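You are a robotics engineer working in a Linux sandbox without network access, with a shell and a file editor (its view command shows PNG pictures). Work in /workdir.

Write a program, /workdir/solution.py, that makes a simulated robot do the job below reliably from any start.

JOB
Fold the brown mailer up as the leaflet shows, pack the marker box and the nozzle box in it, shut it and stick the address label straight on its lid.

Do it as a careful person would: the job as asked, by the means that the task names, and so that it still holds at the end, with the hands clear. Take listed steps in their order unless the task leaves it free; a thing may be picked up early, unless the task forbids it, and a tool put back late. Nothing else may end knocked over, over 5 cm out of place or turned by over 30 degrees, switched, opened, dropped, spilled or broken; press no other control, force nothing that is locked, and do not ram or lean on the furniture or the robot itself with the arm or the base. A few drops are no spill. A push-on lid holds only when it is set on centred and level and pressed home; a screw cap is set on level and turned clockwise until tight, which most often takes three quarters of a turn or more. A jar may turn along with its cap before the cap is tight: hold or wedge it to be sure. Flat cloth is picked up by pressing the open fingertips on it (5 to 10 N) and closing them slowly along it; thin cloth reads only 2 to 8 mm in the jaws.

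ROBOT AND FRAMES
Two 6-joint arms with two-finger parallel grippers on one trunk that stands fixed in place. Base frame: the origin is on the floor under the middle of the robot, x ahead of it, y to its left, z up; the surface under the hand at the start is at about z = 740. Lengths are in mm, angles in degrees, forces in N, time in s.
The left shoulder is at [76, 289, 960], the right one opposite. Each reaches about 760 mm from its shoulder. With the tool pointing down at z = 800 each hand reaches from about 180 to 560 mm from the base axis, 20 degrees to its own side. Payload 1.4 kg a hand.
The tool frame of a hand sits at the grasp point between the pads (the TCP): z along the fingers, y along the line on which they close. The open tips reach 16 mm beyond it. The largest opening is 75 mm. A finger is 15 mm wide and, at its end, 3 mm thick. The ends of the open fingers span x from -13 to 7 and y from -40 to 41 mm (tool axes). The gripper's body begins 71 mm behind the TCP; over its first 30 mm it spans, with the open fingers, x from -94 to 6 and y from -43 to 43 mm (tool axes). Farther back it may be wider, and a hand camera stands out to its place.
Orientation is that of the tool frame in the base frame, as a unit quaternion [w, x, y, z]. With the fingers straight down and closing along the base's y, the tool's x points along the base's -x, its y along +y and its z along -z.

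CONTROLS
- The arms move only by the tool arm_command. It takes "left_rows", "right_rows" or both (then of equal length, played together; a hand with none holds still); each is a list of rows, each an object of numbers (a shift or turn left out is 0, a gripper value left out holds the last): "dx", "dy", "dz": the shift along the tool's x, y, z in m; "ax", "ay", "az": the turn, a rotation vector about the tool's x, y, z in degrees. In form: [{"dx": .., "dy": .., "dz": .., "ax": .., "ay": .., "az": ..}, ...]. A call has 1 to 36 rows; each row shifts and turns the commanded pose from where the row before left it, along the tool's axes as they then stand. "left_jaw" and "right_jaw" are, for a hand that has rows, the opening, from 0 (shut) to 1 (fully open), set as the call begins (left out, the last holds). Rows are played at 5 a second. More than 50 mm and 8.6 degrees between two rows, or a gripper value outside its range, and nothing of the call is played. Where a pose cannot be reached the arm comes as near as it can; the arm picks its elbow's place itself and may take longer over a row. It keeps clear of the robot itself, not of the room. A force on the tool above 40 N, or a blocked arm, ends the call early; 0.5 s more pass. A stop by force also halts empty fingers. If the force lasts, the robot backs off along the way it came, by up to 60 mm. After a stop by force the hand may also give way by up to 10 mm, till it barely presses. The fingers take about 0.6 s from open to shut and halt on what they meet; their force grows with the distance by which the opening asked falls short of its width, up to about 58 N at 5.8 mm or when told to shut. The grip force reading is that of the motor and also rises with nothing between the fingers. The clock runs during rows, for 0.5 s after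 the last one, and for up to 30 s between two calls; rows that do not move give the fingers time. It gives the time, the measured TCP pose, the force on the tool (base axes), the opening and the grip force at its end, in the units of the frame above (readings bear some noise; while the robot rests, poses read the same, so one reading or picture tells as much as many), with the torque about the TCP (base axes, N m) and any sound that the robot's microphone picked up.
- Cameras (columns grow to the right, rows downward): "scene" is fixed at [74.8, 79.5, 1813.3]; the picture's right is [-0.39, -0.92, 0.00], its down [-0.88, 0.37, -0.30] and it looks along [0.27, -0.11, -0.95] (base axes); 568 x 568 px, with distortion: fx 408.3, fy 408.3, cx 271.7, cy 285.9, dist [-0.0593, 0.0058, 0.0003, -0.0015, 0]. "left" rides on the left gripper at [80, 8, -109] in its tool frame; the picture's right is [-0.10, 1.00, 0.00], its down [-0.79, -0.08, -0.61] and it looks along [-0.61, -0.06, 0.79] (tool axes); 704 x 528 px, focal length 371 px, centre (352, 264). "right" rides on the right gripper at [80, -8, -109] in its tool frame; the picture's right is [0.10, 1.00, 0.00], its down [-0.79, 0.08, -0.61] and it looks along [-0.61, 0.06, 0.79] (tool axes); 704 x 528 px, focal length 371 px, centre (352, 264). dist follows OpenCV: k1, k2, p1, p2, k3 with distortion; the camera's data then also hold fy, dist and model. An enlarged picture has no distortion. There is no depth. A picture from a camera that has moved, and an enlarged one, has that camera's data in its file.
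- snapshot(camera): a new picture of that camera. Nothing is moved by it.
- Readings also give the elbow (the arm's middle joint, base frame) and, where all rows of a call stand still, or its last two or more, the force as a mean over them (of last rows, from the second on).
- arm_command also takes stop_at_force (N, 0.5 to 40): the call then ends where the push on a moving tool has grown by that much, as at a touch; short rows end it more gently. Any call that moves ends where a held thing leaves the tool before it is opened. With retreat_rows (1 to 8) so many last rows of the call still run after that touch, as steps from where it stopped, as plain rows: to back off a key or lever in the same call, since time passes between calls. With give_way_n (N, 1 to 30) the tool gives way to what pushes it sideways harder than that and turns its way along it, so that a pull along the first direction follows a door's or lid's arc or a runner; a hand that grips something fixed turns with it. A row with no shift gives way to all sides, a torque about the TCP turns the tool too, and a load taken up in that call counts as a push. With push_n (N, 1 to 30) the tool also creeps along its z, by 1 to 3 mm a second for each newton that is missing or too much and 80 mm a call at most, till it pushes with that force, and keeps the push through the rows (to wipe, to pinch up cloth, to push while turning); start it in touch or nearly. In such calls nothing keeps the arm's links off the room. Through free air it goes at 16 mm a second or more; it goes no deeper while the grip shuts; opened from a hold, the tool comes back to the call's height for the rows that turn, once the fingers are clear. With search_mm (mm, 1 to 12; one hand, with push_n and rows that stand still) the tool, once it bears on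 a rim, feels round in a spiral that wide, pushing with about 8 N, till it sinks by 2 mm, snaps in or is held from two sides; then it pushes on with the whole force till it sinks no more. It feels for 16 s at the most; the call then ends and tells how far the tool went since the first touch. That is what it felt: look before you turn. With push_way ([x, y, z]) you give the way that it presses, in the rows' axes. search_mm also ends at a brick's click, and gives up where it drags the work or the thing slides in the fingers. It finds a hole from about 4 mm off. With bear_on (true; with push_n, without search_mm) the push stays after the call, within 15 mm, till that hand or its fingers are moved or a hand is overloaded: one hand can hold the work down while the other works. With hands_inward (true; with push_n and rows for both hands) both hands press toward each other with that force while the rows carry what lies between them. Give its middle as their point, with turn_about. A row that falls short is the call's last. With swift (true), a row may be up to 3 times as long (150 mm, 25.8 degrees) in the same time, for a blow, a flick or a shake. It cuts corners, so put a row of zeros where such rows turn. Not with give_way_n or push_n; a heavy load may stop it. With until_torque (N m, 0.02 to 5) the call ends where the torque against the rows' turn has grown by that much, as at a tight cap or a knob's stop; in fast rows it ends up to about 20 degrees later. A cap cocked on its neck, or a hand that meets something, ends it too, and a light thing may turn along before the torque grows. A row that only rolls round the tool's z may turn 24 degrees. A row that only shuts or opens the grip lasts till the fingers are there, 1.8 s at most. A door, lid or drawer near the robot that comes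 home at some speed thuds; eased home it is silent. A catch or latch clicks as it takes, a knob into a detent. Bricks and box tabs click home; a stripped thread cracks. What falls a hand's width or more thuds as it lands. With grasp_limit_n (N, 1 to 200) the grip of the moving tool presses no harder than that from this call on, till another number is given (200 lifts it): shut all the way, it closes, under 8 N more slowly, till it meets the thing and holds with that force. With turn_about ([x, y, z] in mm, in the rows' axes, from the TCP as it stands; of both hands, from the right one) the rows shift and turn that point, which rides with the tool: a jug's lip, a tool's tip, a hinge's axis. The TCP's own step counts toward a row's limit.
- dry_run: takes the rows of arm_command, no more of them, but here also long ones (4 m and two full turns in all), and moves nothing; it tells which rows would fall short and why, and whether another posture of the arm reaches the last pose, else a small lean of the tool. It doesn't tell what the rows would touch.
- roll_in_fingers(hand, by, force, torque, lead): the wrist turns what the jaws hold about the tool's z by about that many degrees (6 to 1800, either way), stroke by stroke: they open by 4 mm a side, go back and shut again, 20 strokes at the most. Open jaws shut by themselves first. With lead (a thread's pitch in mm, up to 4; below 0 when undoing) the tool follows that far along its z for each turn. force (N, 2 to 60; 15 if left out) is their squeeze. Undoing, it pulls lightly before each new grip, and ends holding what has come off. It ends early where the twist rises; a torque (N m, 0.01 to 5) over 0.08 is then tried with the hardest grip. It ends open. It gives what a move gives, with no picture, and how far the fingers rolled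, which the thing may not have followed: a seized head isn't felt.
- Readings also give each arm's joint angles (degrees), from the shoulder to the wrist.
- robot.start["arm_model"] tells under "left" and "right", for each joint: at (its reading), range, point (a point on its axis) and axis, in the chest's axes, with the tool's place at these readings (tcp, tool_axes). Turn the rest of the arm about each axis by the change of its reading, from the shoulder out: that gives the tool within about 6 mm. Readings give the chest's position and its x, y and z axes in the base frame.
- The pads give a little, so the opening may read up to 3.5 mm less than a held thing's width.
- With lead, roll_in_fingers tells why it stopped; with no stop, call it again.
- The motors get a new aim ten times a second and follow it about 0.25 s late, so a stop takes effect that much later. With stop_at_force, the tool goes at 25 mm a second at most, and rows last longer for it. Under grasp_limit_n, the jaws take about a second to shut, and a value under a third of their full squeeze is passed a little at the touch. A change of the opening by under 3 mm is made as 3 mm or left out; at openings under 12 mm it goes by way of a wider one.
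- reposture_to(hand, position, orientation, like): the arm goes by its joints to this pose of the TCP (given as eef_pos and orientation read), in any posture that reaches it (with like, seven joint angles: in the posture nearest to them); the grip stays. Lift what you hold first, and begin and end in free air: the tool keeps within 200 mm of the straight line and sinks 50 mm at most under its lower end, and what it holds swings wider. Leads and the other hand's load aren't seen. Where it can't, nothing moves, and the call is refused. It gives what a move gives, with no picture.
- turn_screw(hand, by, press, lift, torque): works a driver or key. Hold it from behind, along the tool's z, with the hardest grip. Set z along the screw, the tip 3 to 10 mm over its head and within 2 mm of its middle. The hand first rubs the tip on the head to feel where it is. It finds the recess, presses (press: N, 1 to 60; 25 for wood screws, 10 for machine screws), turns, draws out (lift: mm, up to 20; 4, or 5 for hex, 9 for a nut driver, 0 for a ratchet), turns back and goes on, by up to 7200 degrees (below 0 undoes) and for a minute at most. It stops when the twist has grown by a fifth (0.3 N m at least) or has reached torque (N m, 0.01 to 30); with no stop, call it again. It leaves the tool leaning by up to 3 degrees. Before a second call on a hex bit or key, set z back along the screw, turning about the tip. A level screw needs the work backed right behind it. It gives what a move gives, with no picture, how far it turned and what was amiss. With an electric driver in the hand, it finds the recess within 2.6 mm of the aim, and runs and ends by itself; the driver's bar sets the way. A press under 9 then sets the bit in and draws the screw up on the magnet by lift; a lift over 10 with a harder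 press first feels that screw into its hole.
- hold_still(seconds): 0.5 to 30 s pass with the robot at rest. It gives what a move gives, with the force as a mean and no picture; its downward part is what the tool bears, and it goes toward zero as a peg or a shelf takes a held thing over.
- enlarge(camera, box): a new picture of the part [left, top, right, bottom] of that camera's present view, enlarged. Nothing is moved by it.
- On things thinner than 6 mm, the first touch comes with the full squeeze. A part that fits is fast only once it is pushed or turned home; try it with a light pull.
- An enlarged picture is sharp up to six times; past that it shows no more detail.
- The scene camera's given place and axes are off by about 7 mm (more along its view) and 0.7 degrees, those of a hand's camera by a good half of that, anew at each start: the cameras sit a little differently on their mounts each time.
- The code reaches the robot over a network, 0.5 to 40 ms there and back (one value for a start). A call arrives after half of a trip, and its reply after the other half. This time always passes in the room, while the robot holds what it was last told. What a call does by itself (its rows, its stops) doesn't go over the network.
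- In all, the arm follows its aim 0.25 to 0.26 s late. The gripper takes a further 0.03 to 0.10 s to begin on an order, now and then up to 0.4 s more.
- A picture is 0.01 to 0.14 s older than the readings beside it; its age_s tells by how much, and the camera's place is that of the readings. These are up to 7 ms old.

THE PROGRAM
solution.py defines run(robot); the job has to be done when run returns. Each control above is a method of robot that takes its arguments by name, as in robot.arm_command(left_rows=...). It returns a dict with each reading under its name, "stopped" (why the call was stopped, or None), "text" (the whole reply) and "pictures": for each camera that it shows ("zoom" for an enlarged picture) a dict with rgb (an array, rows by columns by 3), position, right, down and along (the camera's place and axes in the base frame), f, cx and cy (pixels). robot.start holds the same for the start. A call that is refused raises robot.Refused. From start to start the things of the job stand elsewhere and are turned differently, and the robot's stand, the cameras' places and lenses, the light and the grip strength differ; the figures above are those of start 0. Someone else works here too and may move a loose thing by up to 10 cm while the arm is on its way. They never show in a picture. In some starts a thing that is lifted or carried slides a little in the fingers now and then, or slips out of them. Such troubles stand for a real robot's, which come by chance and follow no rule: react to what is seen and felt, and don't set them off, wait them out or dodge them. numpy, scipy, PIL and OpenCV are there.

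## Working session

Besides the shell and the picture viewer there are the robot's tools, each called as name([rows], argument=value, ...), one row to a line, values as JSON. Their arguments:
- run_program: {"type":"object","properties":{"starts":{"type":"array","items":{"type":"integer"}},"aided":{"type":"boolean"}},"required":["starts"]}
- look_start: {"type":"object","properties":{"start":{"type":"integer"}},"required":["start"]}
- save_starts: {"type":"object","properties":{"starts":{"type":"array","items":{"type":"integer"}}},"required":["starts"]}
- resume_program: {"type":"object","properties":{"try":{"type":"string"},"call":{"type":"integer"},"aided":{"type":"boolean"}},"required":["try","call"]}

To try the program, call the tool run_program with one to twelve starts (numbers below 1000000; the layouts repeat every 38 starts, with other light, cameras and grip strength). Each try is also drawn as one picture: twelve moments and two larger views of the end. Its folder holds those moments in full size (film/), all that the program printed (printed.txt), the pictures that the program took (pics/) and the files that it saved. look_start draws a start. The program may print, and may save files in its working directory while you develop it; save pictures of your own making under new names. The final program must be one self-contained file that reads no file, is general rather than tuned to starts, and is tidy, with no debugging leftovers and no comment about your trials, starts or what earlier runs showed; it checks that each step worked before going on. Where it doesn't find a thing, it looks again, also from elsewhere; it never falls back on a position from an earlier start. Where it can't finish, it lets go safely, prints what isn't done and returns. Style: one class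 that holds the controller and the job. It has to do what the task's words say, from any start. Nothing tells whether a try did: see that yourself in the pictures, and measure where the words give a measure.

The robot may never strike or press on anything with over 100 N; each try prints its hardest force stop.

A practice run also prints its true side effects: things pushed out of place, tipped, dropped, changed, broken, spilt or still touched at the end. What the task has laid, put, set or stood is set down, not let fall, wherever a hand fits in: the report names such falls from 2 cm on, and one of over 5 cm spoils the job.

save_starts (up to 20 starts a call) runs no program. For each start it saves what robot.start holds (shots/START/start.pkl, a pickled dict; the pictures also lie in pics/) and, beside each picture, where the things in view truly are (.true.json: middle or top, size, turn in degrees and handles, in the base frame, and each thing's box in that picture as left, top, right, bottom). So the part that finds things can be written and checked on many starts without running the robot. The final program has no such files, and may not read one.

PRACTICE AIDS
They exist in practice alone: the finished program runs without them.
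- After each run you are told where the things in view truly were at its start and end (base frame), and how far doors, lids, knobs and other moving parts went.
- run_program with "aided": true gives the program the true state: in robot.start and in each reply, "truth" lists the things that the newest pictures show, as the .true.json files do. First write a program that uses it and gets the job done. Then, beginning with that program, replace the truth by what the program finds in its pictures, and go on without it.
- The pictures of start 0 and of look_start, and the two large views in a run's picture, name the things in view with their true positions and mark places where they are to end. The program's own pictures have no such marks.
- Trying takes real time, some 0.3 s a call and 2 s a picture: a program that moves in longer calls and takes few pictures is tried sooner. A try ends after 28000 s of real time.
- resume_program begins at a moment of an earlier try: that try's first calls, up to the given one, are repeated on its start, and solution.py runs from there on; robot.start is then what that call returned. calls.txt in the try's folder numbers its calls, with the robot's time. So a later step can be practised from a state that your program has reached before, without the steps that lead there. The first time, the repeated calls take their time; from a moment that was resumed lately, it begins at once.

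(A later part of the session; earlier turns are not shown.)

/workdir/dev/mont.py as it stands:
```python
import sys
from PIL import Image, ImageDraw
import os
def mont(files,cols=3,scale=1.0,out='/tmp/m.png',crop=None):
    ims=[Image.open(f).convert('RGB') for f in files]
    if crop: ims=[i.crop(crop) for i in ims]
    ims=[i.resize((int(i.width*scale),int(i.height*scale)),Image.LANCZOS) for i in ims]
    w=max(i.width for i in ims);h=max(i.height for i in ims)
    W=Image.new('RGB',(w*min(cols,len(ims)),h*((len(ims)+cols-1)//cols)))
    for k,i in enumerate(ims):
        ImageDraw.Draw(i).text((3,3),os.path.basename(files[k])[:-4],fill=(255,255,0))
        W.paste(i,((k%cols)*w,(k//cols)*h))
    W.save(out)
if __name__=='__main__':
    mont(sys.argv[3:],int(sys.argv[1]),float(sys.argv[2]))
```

View /tmp/m.png

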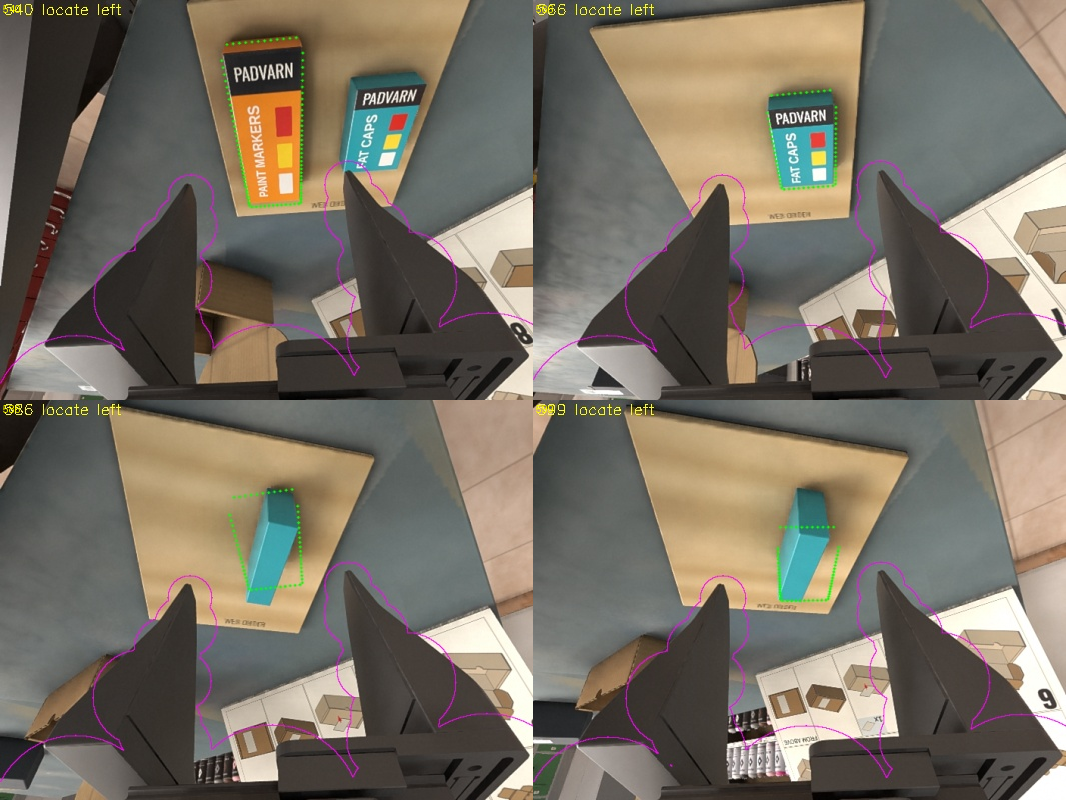

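```bash
cd /workdir; grep "== " runs/086_start176/log.txt | cut -c1-90; echo; grep -n -B12 -A12 "arm was stopped" runs/086_start193/log.txt | cut -c1-210; echo; grep -n -B12 -A8 "missed the label" runs/086_start171/log.txt | head -50 | cut -c1-200; echo; grep -n -B6 -A8 "!! 724" runs/086_start193/log.txt | cut -c1-200; grep -n ">>" runs/086_start201/log.txt | cut -c1-220
```

```text
== 55 fold the right back ear t=116 real=237 cpu=21
== 104 fold the right back ear t=191 real=391 cpu=23
== 121 fold the right back ear t=215 real=466 cpu=24
== 173 prise up the front wall t=291 real=640 cpu=26
== 194 prise up the front wall t=344 real=1092 cpu=105
== 236 raise the front wall t=408 real=1229 cpu=106
== 273 fold the right front ear t=464 real=1345 cpu=108
== 304 fold the left front ear t=515 real=1505 cpu=110
== 322 fold the left front ear t=537 real=1571 cpu=111
== 353 raise the back wall t=590 real=1694 cpu=112
== 418 lock the first side wall t=694 real=1943 cpu=117
== 479 lock the second side wall t=807 real=2259 cpu=119
== 530 pack the marker box t=890 real=2505 cpu=121
== 553 pack the nozzle box t=924 real=2571 cpu=123
== 574 fold the right wing t=955 real=2637 cpu=125
== 599 fold the left wing t=1009 real=2747 cpu=127
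== 628 crease the tuck flap t=1069 real=2862 cpu=129
== 647 shut the lid t=1104 real=2937 cpu=130
== 663 shut the lid t=1159 real=3195 cpu=211
== 706 shut the lid t=1218 real=3380 cpu=219
== 728 shut the lid t=1278 real=3594 cpu=283
== 757 stick the label on t=1330 real=3745 cpu=288

80-     207 prise 1054 r at [91.1 84.7 74.3] lag [-2.   1.3  3. ] w 2.2 lead 1.5 
81-     208 prise 1055 l at [-29.5 -76.3  33.5] lag [ 0.4 -2.4 -1.7] w 74.9 lead 0.9 
82-     213 prise 1059 r at [93.1 84.2 48.6] lag [-4.   1.8  2.8] w 2.2 lead 0.7 
83-     214 prise 1059 r at [92.  85.3 42.2] lag [-2.9  0.7  1.1] w 2.2 lead 1.0 
84-     215 prise 1059 r at [91.8 85.  34.3] lag [-2.6  1.   2.1] w 2.2 lead 0.7 
85-     216 prise 1059 r at [91.5 85.7 27.2] lag [-2.4  0.3  3.2] w 2.2 lead 0.6 
86-     218 lift 602 r at [88.3 76.2 81.4] lag [-0.7  0.2  3.1] w 24.3 lead 1.4 
87-  look 225 hold slr moved 8 M(430,-46,-110) err ? 0.58/210 0.58/208  1.3s
88-     226 hold 965 r at [29.7  2.5 11.7] lag [-1.7  2.5  0.3] w 36.2 lead 1.3 
89-     231 hold 967 r at [33.4  3.1 -0.5] lag [-5.4  1.9  4.5] w 36.2 lead 6.1 
90-     232 prise 1063 l at [-30.9 -85.7  28.9] lag [ 1.8 10.2  9.1] w 74.9 lead 7.4 
91-  >> 233 stopped in row 3 (left hand): the arm was blocked (hand on something outside); the commanded pose is now the measured one
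92:  PRINT Trouble while trying to prise up the front wall: the left arm was stopped: stopped in row 3 (left hand): the arm was blocked (hand on something outside); the commanded pose is now the measured one.
93-     234 lift 602 l at [-45.6 -96.6  94.9] lag [-1.3 -5.6 -4.7] w 74.9 lead 3.0 
94-     235 lift 602 r at [56.   7.  54.9] lag [-5.2  5.3  3.9] w 36.2 lead 1.5 
95-  look 243 step slr moved 20 M(439,-52,-115) err ? 0.84/201 0.86/203  lbe 88/? rbe 91/? 0.4s
96-== 244 prise up the front wall t=403 real=1159 cpu=108
97-  way prise left 10 44 0s
98-  look 249 take slr moved 2 M(440,-51,-115) err ? 0.93/360  0.2s
99-     250 take 981 r at [92.9 82.1 23.9] lag [-3.9  3.9  3.5] w 28.2 lead 0.6 
100-  grip 254 r 0 -> 2.2 
101-     255 prise 1053 l at [ -31.5 -108.6   32.9] lag [2.4 3.9 2.9] w 74.9 lead 1.0 
102-     256 prise 1054 r at [89.6 86.3 74.6] lag [-0.5 -0.3  2.8] w 2.2 lead 1.0 
103-     257 prise 1055 l at [-29.1 -79.1  31.6] lag [0.  0.4 0.2] w 74.9 lead 0.8 
104-     258 prise 1059 r at [89.4 85.9 50.3] lag [-0.3  0.1  1.1] w 2.2 lead 1.2 

340-     708 shut 1444 r at [ 24.7 -67.3  57.1] lag [-4.7  6.4  7. ] w 71.8 lead 5.7 
341-     710 lift 602 r at [ 21.7 -60.8 113.9] lag [-1.7 -0.1  0.2] w 71.5 lead 1.2 
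342-  look 716 step slr moved 24 M(375,-9,-92) err ? 0.97/369 0.97/363  lid 87/? 0.5s
343-== 718 stick the label on t=1202 real=3045 cpu=140
344-  way label 1 55 0 0s
345-  locate 721 label sr moved 1 0 err ? 0.91/205 0.91/205
346-     722 take_label 1473 r at [326.   82.5  76.6] lag [-1.   2.5  0.8] w 39.6 lead 1.0 
347-     724 take_label 1475 r at [335.7 107.   97.1] lag [-0.2  0.6 -1.7] w 39.6 lead 1.0 
348-     725 take_label 1477 r at [335.2 100.5  87.4] lag [-1.3  3.8  2.6] w 26.6 lead 0.8 
349-     726 take_label 1477 r at [332.7  97.4  81.9] lag [-0.4  3.5  2.9] w 13.7 lead 0.8 
350-     727 take_label 1479 r at [332.4  93.8  76.3] lag [-1.7  3.5  2.7] w 0.0 lead 0.8 
351-  grip 728 r 0 -> 0.0 
352:  !! 728 the right hand missed the label
353:  PRINT Trouble while trying to stick the label on: the right hand missed the label.
354-     729 lift 602 r at [315.7  63.  126.9] lag [-0.1  1.1 -0.2] w 0.0 lead 0.9 
355-  look 735 step slr moved 1 M(375,-9,-92) err ? 0.97/527 0.97/529  lid 87/? 0.5s
356-discover 742 l [ 475. -358.] -130 ?
357-== 743 stick the label on t=1238 real=3125 cpu=143
358-  way label 1 55 0 0s
359-  locate 746 label sr moved 2 0 err ? 1.00/225 1.00/225
360-     747 take_label 1473 r at [324.9  83.5  75.6] lag [-1.2  4.8  1.8] w 40.0 lead 1.2 
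361-     752 take_label 1475 r at [337.1 104.8  93.8] lag [1.9 3.3 1.6] w 40.0 lead 1.1 

331-     711 wing 1382 r at [114.6  21.4 111. ] lag [0.2 0.1 1. ] w 0.0 lead 0.6 
332-     712 lift 602 l at [-21.3 -25.8 103.4] lag [ 1.6 -2.1 -1.4] w 0.0 lead 0.9 
333-  look 719 step slr moved 3 M(393,2,-89) err ? 0.84/198 0.86/200  lwing -2/? rwing 92/? 0.4s
334-== 720 fold the left wing t=1175 real=2982 cpu=175
335-  way wing left 0s
336-  look 724 hold slr moved 24 M(397,20,-86) err ? 0.95/251  0.2s
337:  !! 724 the mailer is not where it was
338-  PRINT Trouble while trying to fold the left wing: the mailer is not where it was.
339-     725 lift 602 r at [ 35.5 -35.5 131. ] lag [-0.   1.4  2. ] w 0.0 lead 0.9 
340-  look 730 step slr moved 2 M(396,20,-86) err ? 0.77/187 0.78/188  lwing 0/? rwing 92/? 0.6s
341-== 731 fold the left wing t=1191 real=3013 cpu=177
342-  way wing left 0s
343-  look 735 hold slr moved 2 M(397,21,-86) err ? 0.98/253  0.2s
344-     736 hold 965 r at [10.7 -5.8 53.6] lag [-0.7  0.8  1.4] w 0.0 lead 1.1 
345-     737 hold 967 r at [ 15.5 -12.9  38.4] lag [-5.5  7.9  8.6] w 0.0 lead 8.4 
199:  >> 416 stopped in row 3 (left hand): the held thing left the tool; the commanded pose is now the measured one
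203:  >> 422 heard: click, click
244:  >> 493 heard: click, click | stopped in row 12 (right hand): the force on the tool passed its limit at 40 N (the readings are from after the stop); the commanded pose is now the measured one
```

```bash
cd /workdir; sed -n 62,96p w/eye.py; grep -n "SHAPES\b" w/geo.py | head; grep -n "def likeness" -A32 w/geo.py; grep -n "def gap" -A6 w/geo.py; for k in 184 204 179 193 195 197 201 202 169 171 176 187; do grep "== " runs/086_start$k/log.txt | tail -1; done; ls runs/086_start195/pics | wc -l
```

```text
        out = unit(np.cross(along, P[0] - view.C[:3, 3]) + 1e-9)
        out = np.array([-out, out]) * np.where((out * (P[1] - P[0])).sum(-1) < 0, -1, 1)[:, None]
        u, scale = project(view, P)
        mask = silhouette(view.rgb.shape[:2], parts, lambda Q: project(view, Q)[0]) | view.hidden
        clear = (sample(view.hidden, u, 1) == 0) & (scale < view.f / 30)
        for far in (.3, 3):
            clear &= sample(mask, project(view, P + out * (far + 1.5 / scale)[..., None])[0], 1) == 0
        level, index = np.nonzero(clear)
        return level, index, out[level, index]

    def fit(self, views, name, M, spread, hinges=None, reaches=(14, 9, 6, 4, 2.5, 2), wobble=1.):
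        """Moves a thing's model, within `spread` and the hinges' spreads, till its silhouette meets the pictures' edges.
        Each view may be turned a little as well, since no camera is quite where it is thought to be."""
        hinges = hinges or {}
        images, count = [likeness(view.rgb, name, project(view, M[:3, 3])[1]) for view in views], 6 + len(hinges)
        prior = np.r_[spread, list(hinges.values()), np.repeat([wobble * (.03 if view.camera == 'scene' else .3) for view in views], 3)] ** -2.

        def state(x):
            return M @ nudge(x), {**self.angles, **{n: self.angles[n] + d for n, d in zip(hinges, x[6:])}}

        x = np.zeros(len(prior))
        for reach in reaches:
            parts = bodies(name, *state(x))
            P = rims_of(parts)
            slopes = np.array([(rims_of(bodies(name, *state(x + .05 * e))) - P) / .05 for e in np.eye(len(x))[:count]])
            J, misses, shown = [np.zeros((0, len(x)))], [np.zeros(0)], 0
            for k, view, image in zip(range(count, len(x), 3), views, images):
                level, index, out = self.contour(view, parts)
                rays = P[level, index] - view.C[:3, 3]
                points = view.C[:3, 3] + rays @ rot(x[k:k + 3]).T
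                steps = np.maximum(reach / 14, .4 / project(view, points)[1])[:, None] * np.arange(-17, 18)
                u = project(view, points[:, None] + out[:, None] * steps[..., None])[0]
                values, covered = np.cumsum(sample(image, u), 1), np.cumsum(sample(view.hidden, u, 1), 1)
                edges = (2 * values[:, 4:-4] - values[:, :-8] - values[:, 8:]) / 4 * (covered[:, 8:] == covered[:, :-8])
                peak = np.clip((edges * (1 - np.linspace(-.6, .6, edges.shape[1]) ** 2)).argmax(1), 1, edges.shape[1] - 2)
234:SHAPES = {'marker box': (TABLE + 18, [(np.eye(4), block(135, 48, 20))]),
256:    return [(M @ F, body) for F, body in SHAPES[name][1]]
288:def likeness(rgb, name, scale=0):
289-    """How much each pixel looks like the thing: about 1 on it, 0 round it. A box's black end counts if the pixels per mm are given."""
290-    r, g, b = cv2.GaussianBlur(rgb.astype('f4'), (0, 0), .8).transpose(2, 0, 1)
291-    light, pale = r + g + b + 40, np.minimum(np.minimum(r, g), b) - 90
292-    red, yellow = (r - g) / light, (g - b) / light
293-    if name in ('mailer', 'board'):
294-        return np.clip(np.minimum(red + yellow, 4 * yellow + .06) / .16, -.6, 1.25)
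295-    if name == 'label':
296-        return np.clip(pale / 110, -.3, 1.3)
297-    if name == 'leaflet':
298-        red -= np.clip(np.percentile(np.r_[red[pale > 60], 0], 15), -.015, 0)
299-        return np.clip(pale / 50, 0, 1) * np.clip(np.minimum(2.2 - red / .022, 1.2 + red / .012), 0, 1)
300-    orange = np.min([(red + yellow - .21) / .07, (red - .07) / .04, (yellow - .06) / .06, (r - b - 70) / 30], 0)
301-    colour = orange if name == 'marker box' else (-red - .07) / .07
302-    if not scale:
303-        return np.clip(colour, 0, 1)
304-
305-    def closed(image, size):
306-        return cv2.morphologyEx(image, cv2.MORPH_CLOSE, np.ones((int(size * min(scale, 4)) | 1,) * 2, 'u1'))
307-
308-    black = np.minimum((.85 - light / closed(light, 32)) / .22, (.13 - red - yellow) / .05)
309-    return closed(np.clip(np.maximum(colour, black), 0, 1), 11)
75:def gap(A, B):
76-    return np.linalg.norm(A[:3, 3] - B[:3, 3]), np.linalg.norm(rotvec(A[:3, :3].T @ B[:3, :3]))
77-
78-
79-def frame(z, x):
80-    z = unit(z)
81-    x = unit(x - z * (x @ z))
== 861 DONE t=1495 real=3780 cpu=182
== 755 DONE t=1456 real=3722 cpu=183
== 741 DONE t=1340 real=3615 cpu=201
== 876 DONE t=1459 real=3785 cpu=188
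== 636 pack the nozzle box t=975 real=2441 cpu=130
== 734 DONE t=1359 real=3328 cpu=152
== 755 DONE t=1348 real=3597 cpu=196
== 804 DONE t=1400 real=3527 cpu=171
== 786 DONE t=1369 real=3563 cpu=138
== 809 DONE t=1359 real=3454 cpu=149
== 757 stick the label on t=1330 real=3745 cpu=288
== 760 DONE t=1326 real=3399 cpu=211
408
```

```bash
cd /workdir; awk '/== 647/{f=1} f' runs/086_start176/log.txt | cut -c1-170; for k in 184 204 179 193 197 201 202 169 171 187; do echo "$k: $(grep -E '^  way' runs/086_start$k/log.txt | awk '{printf "%s ", $2}')"; done
```

```text
== 647 shut the lid t=1104 real=2937 cpu=130
  way carry (395,60,-80) left front wall [-1. -0. -0.] 10 79s
  look 651 take slr moved 1 M(379,-4,-87) err ? 0.85/238  0.2s
     652 take 981 l at [-45.6 -56.7  44.2] lag [ 0.6  0.3 -0.8] w 27.8 lead 0.8 
  grip 653 l 0 -> 2.8 
     654 carry 993 l at [-45.8 -56.7  43.9] lag [0.8 0.3 0.5] w 2.8 lead 0.5 
     655 carry 995 l at [-44.7 -58.1  44.6] lag [-0.3  1.7 -0.2] w 2.8 lead 0.9 
     657 lift 602 l at [-55.5 -55.7  99.2] lag [ 0.9 -0.7 -0.7] w 23.8 lead 0.8 
  look 662 step slr moved 6 M(390,56,-80) err ? 0.69/214  0.3s
== 663 shut the lid t=1159 real=3195 cpu=211
  way shut right 3s
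  look 670 shut slr moved 4 M(393,57,-80) err ? 0.50/127 0.55/167  1.0s
     671 shut 1424 r at [ 16.1  82.1 244.5] lag [  3.9  -3.  -18.6] w 65.5 lead 0.9 
     676 shut 1427 r at [ 18.6  54.2 213.6] lag [ 1.4  0.4 -2. ] w 65.5 lead 1.0 
     677 shut 1427 r at [ 20.7  36.1 188.3] lag [-0.7 -2.3 -6.4] w 65.5 lead 2.3 
     678 shut 1427 r at [ 20.7  50.  166.4] lag [-0.7 -3.8 -8.2] w 65.6 lead 2.7 
     679 shut 1429 r at [ 22.4  28.7 136.2] lag [-2.4 10.3  6.4] w 37.8 lead 1.9 
     680 shut 1431 r at [ 13.9  24.3 142.9] lag [ 6.1 -5.7 -6.2] w 38.2 lead 5.0 
     681 shut 1431 r at [ 24.6  -4.6 117.2] lag [-4.6  0.6  4.5] w 37.9 lead 0.8 
     682 shut 1431 r at [ 20.4 -15.4 105.2] lag [ -0.4  -7.4 -10.5] w 38.2 lead 1.6 
     683 shut 1431 r at [ 19.4 -18.   94.4] lag [  0.6  -9.3 -13. ] w 38.3 lead 2.3 
     684 shut 1434 r at [ 17.3 -20.4  93. ] lag [  2.7 -15.1 -15. ] w 40.6 lead 5.0 
     685 shut 1434 r at [ 20.8 -25.5  90.5] lag [  6.2 -10.  -12.4] w 40.4 lead 5.9 
     686 shut 1434 r at [ 20.7 -25.9  82.9] lag [-7.7 -9.6 -4.9] w 40.7 lead 6.0 
     687 shut 1443 r at [ 19.8 -28.5  83.3] lag [  0.2 -12.8  -6.8] w 50.5 lead 5.7 
     688 shut 1443 r at [ 20.2 -29.6  82.6] lag [ -0.2 -18.4  -6.9] w 60.2 lead 5.8 
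     689 shut 1443 r at [ 20.7 -34.1  80.9] lag [ -0.7 -21.   -5.8] w 71.0 lead 5.3 
     690 shut 1444 r at [ 23.  -34.9  79.9] lag [ -3.  -26.1 -15.7] w 70.9 lead 7.3 
     692 lift 602 r at [ 24.8 -56.5 114.4] lag [-4.8 -4.4 -0.2] w 70.1 lead 0.8 
  look 701 step slr moved 61 M(360,9,-78) err ? 0.08/30 0.08/30 0.68/230 0.91/312  lid 14/? 1.3s
  look 704 step slr moved 0 M(360,9,-78) err ? 0.94/310 0.97/319  lid 14/? tf 84/? lwing 92/? rwing 90/? 0.6s
== 706 shut the lid t=1218 real=3380 cpu=219
  way carry (395,60,-80) left front wall [-1. -0. -0.] 10 63s
  look 709 take sl moved 5 M(363,8,-78) err ? 0.95/152  0.2s
     710 take 981 l at [-47.1 -60.5  44.7] lag [ 2.1  4.1 -1.3] w 28.0 lead 1.3 
  grip 713 l 0 -> 2.8 
     714 carry 993 l at [-40.1 -52.9  45.8] lag [-4.9 -3.5 -1.4] w 2.8 lead 1.4 
     715 carry 995 l at [-41.8 -56.6  45.7] lag [-3.2  0.2 -1.3] w 2.8 lead 1.1 
     720 lift 602 l at [-56.8 -56.9  99.7] lag [ 2.3  0.5 -1.2] w 23.8 lead 0.9 
     721 lift 602 l at [-62.1 -57.7 159.4] lag [ 0.5  1.3 -1.3] w 23.8 lead 0.6 
     722 lift 602 l at [-63.  -57.1 189.2] lag [ 1.5  0.7 -1. ] w 23.8 lead 0.7 
  look 727 step slr moved 9 M(398,61,-82) err ? 0.91/258  0.2s
== 728 shut the lid t=1278 real=3594 cpu=283
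  way shut right 3s
  look 732 shut slr moved 1 M(399,61,-82) err ? 0.89/228  0.3s
     733 shut 1424 r at [ 18.2  45.2 203.2] lag [ 1.8 -0.5 -0.2] w 66.0 lead 1.5 
     735 shut 1427 r at [ 19.6  33.6 181.6] lag [0.4 0.3 0.3] w 66.0 lead 0.6 
     736 shut 1427 r at [ 22.1  37.4 164.2] lag [-2.1  0.   5.1] w 66.1 lead 1.2 
     737 shut 1427 r at [ 21.5  49.6 153.9] lag [-1.5 -3.5  4.3] w 66.1 lead 1.2 
     738 shut 1429 r at [ 26.9  29.5 128. ] lag [-6.9  9.5 14.6] w 38.2 lead 1.3 
     739 shut 1431 r at [ 23.8   8.9 132.5] lag [-3.8  9.6  4.2] w 36.0 lead 3.2 
     740 shut 1431 r at [ 27.8  -7.1 115.7] lag [-7.8  3.1  6. ] w 36.5 lead 1.4 
     741 shut 1431 r at [ 26.3 -19.1  97.8] lag [-6.3 -3.7 -3.1] w 36.6 lead 1.8 
     742 shut 1431 r at [ 26.  -23.8  86.2] lag [-6.  -3.5 -4.8] w 36.7 lead 2.0 
     743 shut 1434 r at [ 24.6 -33.   76. ] lag [-4.6 -2.6  2.1] w 42.2 lead 2.5 
     744 shut 1443 r at [ 24.1 -37.8  74.9] lag [-4.1 -3.5  1.5] w 48.0 lead 2.2 
     745 shut 1443 r at [ 21.9 -40.7  77. ] lag [-1.9 -7.2 -1.3] w 60.2 lead 2.7 
     746 shut 1443 r at [ 21.4 -48.   74.4] lag [-1.4 -7.1  0.7] w 72.2 lead 2.8 
     747 shut 1444 r at [ 24.6 -59.5  58.1] lag [-4.6 -1.4  6. ] w 72.2 lead 4.5 
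     749 lift 602 r at [ 23.4 -59.3 113.9] lag [-3.4 -1.6  0.2] w 72.2 lead 1.0 
  look 755 step slr moved 20 M(383,54,-83) err ? 0.95/272 0.95/276  lid 88/? 0.4s
== 757 stick the label on t=1330 real=3745 cpu=288
  PRINT Trouble while trying to finish the job: STOP: out of real time.
  PRINT Not done: stick the label on, press the label down.
184: back_ear carry back_ear carry prise carry front_wall front_ear front_ear back_wall carry side_wall carry side_wall pack pack pack wing carry wing crease carry shut press label dab 
204: back_ear back_ear carry prise front_wall front_ear carry front_ear back_wall side_wall carry side_wall pack pack wing wing crease carry shut label dab 
179: back_ear carry back_ear carry prise front_wall carry front_ear front_ear back_wall back_wall side_wall side_wall pack pack wing wing crease carry shut label dab 
193: back_ear carry back_ear carry prise prise front_wall carry front_ear front_ear carry back_wall carry side_wall carry side_wall pack pack carry wing wing wing crease shut label dab 
197: back_ear carry back_ear carry prise front_wall front_ear front_ear carry back_wall side_wall carry side_wall pack pack wing wing crease shut label dab 
201: back_ear carry back_ear carry prise front_wall front_ear carry front_ear back_wall side_wall carry side_wall pack pack pack wing wing crease carry shut label dab 
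202: back_ear carry back_ear carry prise front_wall front_ear carry front_ear carry back_wall carry side_wall side_wall pack pack carry wing wing crease shut label dab 
169: drag back_ear carry back_ear carry prise front_wall front_ear front_ear back_wall carry side_wall carry side_wall pack pack wing wing crease shut label dab 
171: back_ear carry back_ear carry prise front_wall front_ear carry front_ear back_wall side_wall carry side_wall pack pack wing carry wing crease shut label label dab 
187: back_ear back_ear carry prise front_wall front_ear carry front_ear back_wall side_wall carry side_wall pack pack wing wing crease carry shut press label dab 
```

```bash
cd /workdir; R=runs/086_start176; grep -E "look (6[2-7])" $R/log.txt | cut -c1-160; awk '/== 628/{f=1} /== 647/{f=0} f' $R/log.txt | cut -c1-140; python dev/mont.py 1 1 $R/ov/646.jpg $R/ov/662.jpg $R/ov/670.jpg; for k in 184 204 179 193 197 201 202 169 171 187; do grep -A14 "way crease" runs/086_start$k/log.txt | grep "look.*step" | head -1 | cut -c1-140;  grep -A2 "way shut" runs/086_start$k/log.txt | tail -2 | cut -c1-120; done
```

```text
  look 67 peel slr moved 0 M(451,-2,-51) err ? 0.95/211  0.3s
  look 627 step slr moved 3 M(382,-3,-86) err ? 0.83/281 0.83/281  lwing 92/? rwing 91/? 0.5s
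  look 632 crease slr moved 1 M(383,-4,-86) err ? 0.81/328  0.2s
  look 646 step slr moved 5 M(379,-5,-87) err ? 0.84/307 0.84/308  tf 40/? lwing 92/? rwing 92/? 0.7s
  look 651 take slr moved 1 M(379,-4,-87) err ? 0.85/238  0.2s
  look 662 step slr moved 6 M(390,56,-80) err ? 0.69/214  0.3s
  look 670 shut slr moved 4 M(393,57,-80) err ? 0.50/127 0.55/167  1.0s
== 628 crease the tuck flap t=1069 real=2862 cpu=129
  way crease right 0s
  look 632 crease slr moved 1 M(383,-4,-86) err ? 0.81/328  0.2s
     633 crease 1396 r at [ 67.7  56.5 233.9] lag [ 1.  -0.1  1.1] w 35.9 lead 1.2 
     634 crease 1398 r at [ 40.   55.  193.6] lag [-0.   1.4  0.4] w 35.9 lead 0.9 
  grip 635 r 0 -> 2.3 
     636 crease 1400 r at [ 38.7  33.8 175.1] lag [1.3 5.2 5.6] w 2.3 lead 8.0 
     638 crease 1403 r at [ 39.7  43.4 186.7] lag [0.3 1.4 3. ] w 2.3 lead 1.0 
     640 crease 1405 r at [ 73.9  14.5 229.2] lag [ 0.5 -1.5 -2. ] w 26.3 lead 0.8 
     641 lift 602 r at [ 73.4  12.7 260.2] lag [ 1.1  0.2 -3. ] w 26.3 lead 0.8 
  look 646 step slr moved 5 M(379,-5,-87) err ? 0.84/307 0.84/308  tf 40/? lwing 92/? rwing 92/? 0.7s
  look 721 step slr moved 3 M(365,0,-80) err ? 0.92/428 0.93/426  tf 40/? lwing 92/? rwing 92/? 0.5s
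  look 748 shut slr moved 2 M(396,43,-80) err ? 0.71/179  0.2s
     749 shut 1424 r at [ 22.6  77.4 215.4] lag [-2.6  2.  10.5] w 66.1 lead 1.2 
  look 643 step sr moved 7 M(386,0,-89) err ? 0.98/364 0.99/372  tf 39/? lwing 91/? rwing 94/? 0.6s
  look 662 shut sr moved 2 M(396,-13,-75) err ? 0.66/252  0.2s
     663 shut 1424 r at [ 17.9  78.1 226.2] lag [ 2.1  1.9 -0.2] w 65.7 lead 0.6 
  look 630 step slr moved 6 M(377,1,-86) err ? 0.81/286 0.82/293  tf 40/? lwing 92/? rwing 94/? 0.6s
  look 654 shut sr moved 4 M(396,45,-79) err ? 0.84/251  0.2s
     655 shut 1424 r at [ 19.7  79.1 224.9] lag [0.3 0.2 1. ] w 66.0 lead 0.9 
  look 779 step slr moved 3 M(395,22,-86) err ? 0.78/204 0.79/206  tf 42/? lwing 92/? rwing 92/? 0.6s
  look 784 shut slr moved 2 M(397,21,-86) err ? 0.95/273  0.2s
     785 shut 1424 r at [ 20.2  76.3 222.6] lag [-0.2  1.2  2.9] w 65.9 lead 0.7 
  look 640 step sr moved 3 M(391,2,-88) err ? 0.83/206 0.82/204  tf 39/? lwing 92/? rwing 90/? 0.5s
  look 644 shut sr moved 1 M(392,2,-88) err ? 0.93/260  0.1s
     645 shut 1424 r at [ 18.8  77.2 225.1] lag [1.2 2.4 0.8] w 66.0 lead 0.6 
  look 644 step sl moved 5 M(381,29,-90) err ? 0.81/300 0.82/294  tf 39/? lwing 89/? rwing 92/? 0.6s
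  look 668 shut slr moved 1 M(425,-73,-80) err ? 0.74/259  0.3s
     669 shut 1424 r at [ 18.   78.5 224.5] lag [2.  1.4 1.5] w 65.7 lead 0.8 
  look 706 step slr moved 3 M(389,0,-90) err ? 0.98/329 0.98/330  tf 40/? lwing 92/? rwing 92/? 0.7s
  look 711 shut slr moved 1 M(389,0,-89) err ? 0.84/287  0.2s
     712 shut 1424 r at [ 18.5  77.7 223.8] lag [1.5 1.7 2.1] w 66.0 lead 1.1 
  look 697 step slr moved 8 M(386,0,-89) err ? 0.72/221 0.71/220  tf 40/? lwing 87/? rwing 96/? 0.8s
  look 702 shut slr moved 3 M(390,0,-89) err ? 0.76/173  0.2s
     703 shut 1424 r at [ 19.   78.  224.7] lag [1.  1.  1.1] w 66.0 lead 1.0 
  look 685 step slr moved 8 M(388,-2,-89) err ? 0.85/406 0.85/405  tf 39/? lwing 89/? rwing 92/? 0.7s
  look 690 shut slr moved 3 M(391,-2,-89) err ? 0.96/296  0.2s
     691 shut 1424 r at [ 18.5  77.9 227.2] lag [ 1.4  2.3 -1.2] w 66.0 lead 0.9 
  look 624 step slr moved 5 M(384,63,-87) err ? 0.85/362 0.85/365  tf 40/? lwing 88/? rwing 95/? 0.6s
  look 646 shut slr moved 1 M(393,45,-79) err ? 0.85/290  0.2s
     647 shut 1424 r at [ 19.6  78.4 224. ] lag [0.4 0.8 1.8] w 66.0 lead 0.8 
```

View /tmp/m.png

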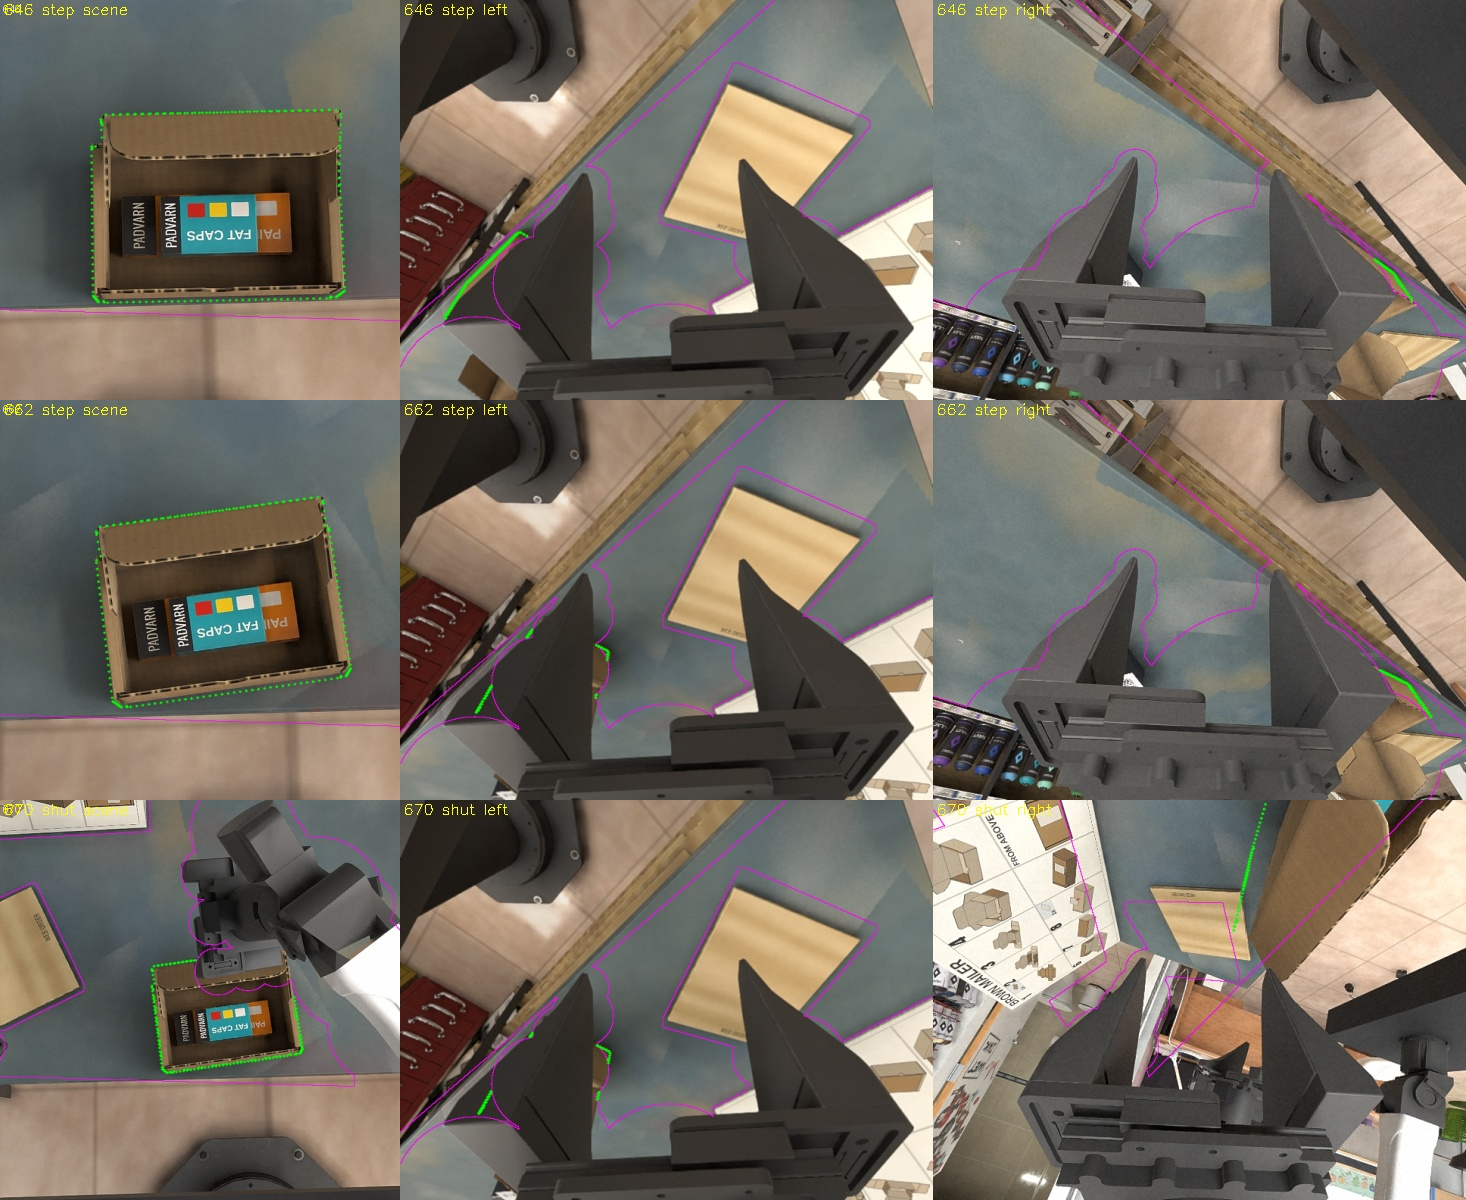

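```bash
cd /workdir; R=runs/086_start176; grep -E "^ *(66[3-9]|67[0-7])\b" $R/calls.txt | cut -c1-260; grep -n "def move" -B1 -A48 w/ctl.py; grep -n "def play" -A40 w/ctl.py; grep -n "def settle" -A16 w/ctl.py
```

```text
663 1159.0 s hold_still
664 1167.0 s arm_command
665 1167.0 s enlarge
666 1167.1 s snapshot
667 1167.2 s snapshot
668 1167.4 s enlarge
669 1167.4 s snapshot
670 1167.5 s snapshot
671 1169.7 s arm_command
672 1170.5 s arm_command
673 1171.2 s arm_command
674 1172.0 s arm_command
675 1172.7 s arm_command
676 1174.5 s arm_command
677 1176.2 s arm_command
226-
227:    def move(self, h, waypoints, step=20, turn=6, **options):
228-        """Straight lines through the waypoints, at most `step` mm and `turn` degrees a row."""
229-        q, load, path = self.goal[h], self.load[h], []
230-        A = self.tool(h, q)
231-        for B, wanted in waypoints:
232-            far, angle = gap(A, B)
233-            change = np.linalg.norm((wanted - load) * [1, 1, 1, .01, .01, .01])
234-            n = int(max(far / step, angle / turn, change / step * 5) - .01) + 1
235-            for i in range(1, n + 1):
236-                q = self.solve(h, between(A, B, i / n), q)
237-                if q is None:
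238-                    raise RuntimeError(f'the {h} hand cannot reach {B[:3, 3].round()}')
239-                path.append((q, load + (wanted - load) * i / n))
240-            A, load = B, wanted
241-        self.follow(h, path, **options)
242-
243-    def travel(self, h, waypoint, jaw=None):
244-        """Goes to a pose through free air, round whatever is in the way."""
245-        end = self.solve(h, waypoint[0])
246-        if end is None:
247-            raise RuntimeError(f'the {h} hand cannot reach {waypoint[0][:3, 3].round()}')
248-        jaw = self.jaw[h] if jaw is None else jaw
249-        path = np.array([end, end]) if self.dry else self.route(h, end, max(jaw, self.jaw[h]))
250-        run = np.r_[0, np.cumsum(np.abs(np.diff(path, axis=0) * [1.5, 1.3, 1.3, 1, 1, .8]).max(1))] + np.linspace(0, 1e-6, len(path))
251-        marks = np.linspace(0, run[-1], int(run[-1] / 6) + 2)[1:]
252-        self.jaw[h] = jaw
253-        self.follow(h, [(q, FREE) for q in np.array([np.interp(marks, run, joint) for joint in path.T]).T])
254-        if self.adrift[h] and not self.dry:
255-            self.realign(h)
256-
257-    def realign(self, h):
258-        """After a stop the robot's aim is not quite known: names it outright."""
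259-        G = self.aim[h] @ inv(TIP)
260-        self.call('reposture_to', hand=h, position=G[:3, 3].tolist(), orientation=np.roll(Rotation.from_matrix(G[:3, :3]).as_quat(), 1).tolist())
261-        self.adrift[h] = False
262-
263-    def grip(self, h, jaw, limit=200):
264-        self.jaw[h] = jaw
265-        self.play(h, [self.sent[h]] * 4, grasp_limit_n=limit)
266-        return self.reading[h + '_width']
267-
268-    def settle(self, h, within=1.):
269-        """Nudges the joints past their friction till the fingertips are where they were sent."""
270-        for _ in range(4):
271-            q = self.joints(h)
272-            if gap(self.tool(h, q), self.tool(h, self.goal[h]))[0] < within:
273-                return
274-            error = self.goal[h] - q
275-            moving = np.abs(error) > .04
177:    def play(self, h, postures, **options):
178-        """Sends the hand through the postures. A flap that parts from the fingers, or a row that falls a little short, only interrupts it."""
179-        if self.dry:
180-            self.sent[h] = postures[-1]
181-            return
182-        poses, g = list(fk(self.arm[h], np.array(postures))), OTHER[h]
183-        for _ in range(12):
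184-            rows, heads, aims = self.rows(h, poses)
185-            reply = self.call('arm_command', **{h + '_rows': rows, h + '_jaw': self.jaw[h] / 75}, **options)
186-            stopped, short = reply['stopped'] or '', re.search(r'out of reach.*?row (\d+).*?short by (\d+)', reply['text'])
187-            if 'left the tool' in stopped:
188-                held = self.aim[g]
189-                for hand in HANDS:
190-                    self.aim[hand], self.adrift[hand] = self.read(hand), True
191-                self.call('arm_command', **{g + '_rows': self.rows(g, [held])[0]})
192-                row = re.search(r'row (\d+)', stopped)
193-                poses = poses[heads[min(int(row[1]), len(heads)) - 1] if row else 0:]
194-            elif stopped or 'out of reach' in reply['text'] and not (short and int(short[2]) < 14):
195-                break
196-            elif short:
197-                row = min(int(short[1]), len(heads))
198-                share = int(short[2]) / max(gap(*(aim @ inv(TIP) for aim in aims[row - 1:row + 1]))[0], int(short[2]), 1)
199-                self.aim[h], self.adrift[h], poses = between(aims[row], aims[row - 1], share), True, poses[heads[row - 1] + 1:]
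200-            else:
201-                poses = poses[heads[-1] + 1:]
202-            if not poses:
203-                self.sent[h] = postures[-1]
204-                return
205-        for hand in HANDS if stopped else (h,):
206-            self.anchor(hand)
207-            self.adrift[hand] = True
208-        raise RuntimeError(f"the {h} arm was stopped: {stopped or 'out of reach'}")
209-
210-    def follow(self, h, path, firm=False, **options):
211-        """Plays (posture, load) pairs, leading each joint by what the load and its friction hold back.
212-        If `firm`, the lead against friction keeps its direction, so that a hand that presses on something goes on pressing."""
213-        arm, postures = self.arm[h], []
214-        gives, strain = map(np.array, zip(*(yielding(arm, q, load) for q, load in [(self.goal[h], self.load[h]), *path])))
215-        last, *leads = np.array([self.goal[h], *(q for q, _ in path)]) + gives / np.maximum(strain, 1)[:, None]
216-        for lead in leads:
217-            self.way[h] = np.clip(self.way[h] + (lead - last) / .1 * (not firm), -1, 1)
268:    def settle(self, h, within=1.):
269-        """Nudges the joints past their friction till the fingertips are where they were sent."""
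270-        for _ in range(4):
271-            q = self.joints(h)
272-            if gap(self.tool(h, q), self.tool(h, self.goal[h]))[0] < within:
273-                return
274-            error = self.goal[h] - q
275-            moving = np.abs(error) > .04
276-            taut = (self.sent[h] - q) * np.sign(error) > .7 * DEAD
277-            self.way[h] = np.where(moving, np.sign(error), self.way[h])
278-            self.play(h, [np.where(moving, np.where(taut, self.sent[h] + error, self.goal[h] + .8 * DEAD * np.sign(error)), self.sent[h])])
279-
280-    def wait(self, seconds):
281-        if not self.dry:
282-            self.call('hold_still', seconds=seconds)
283-
284-    def lift(self, h, by=40, way=Z):
```

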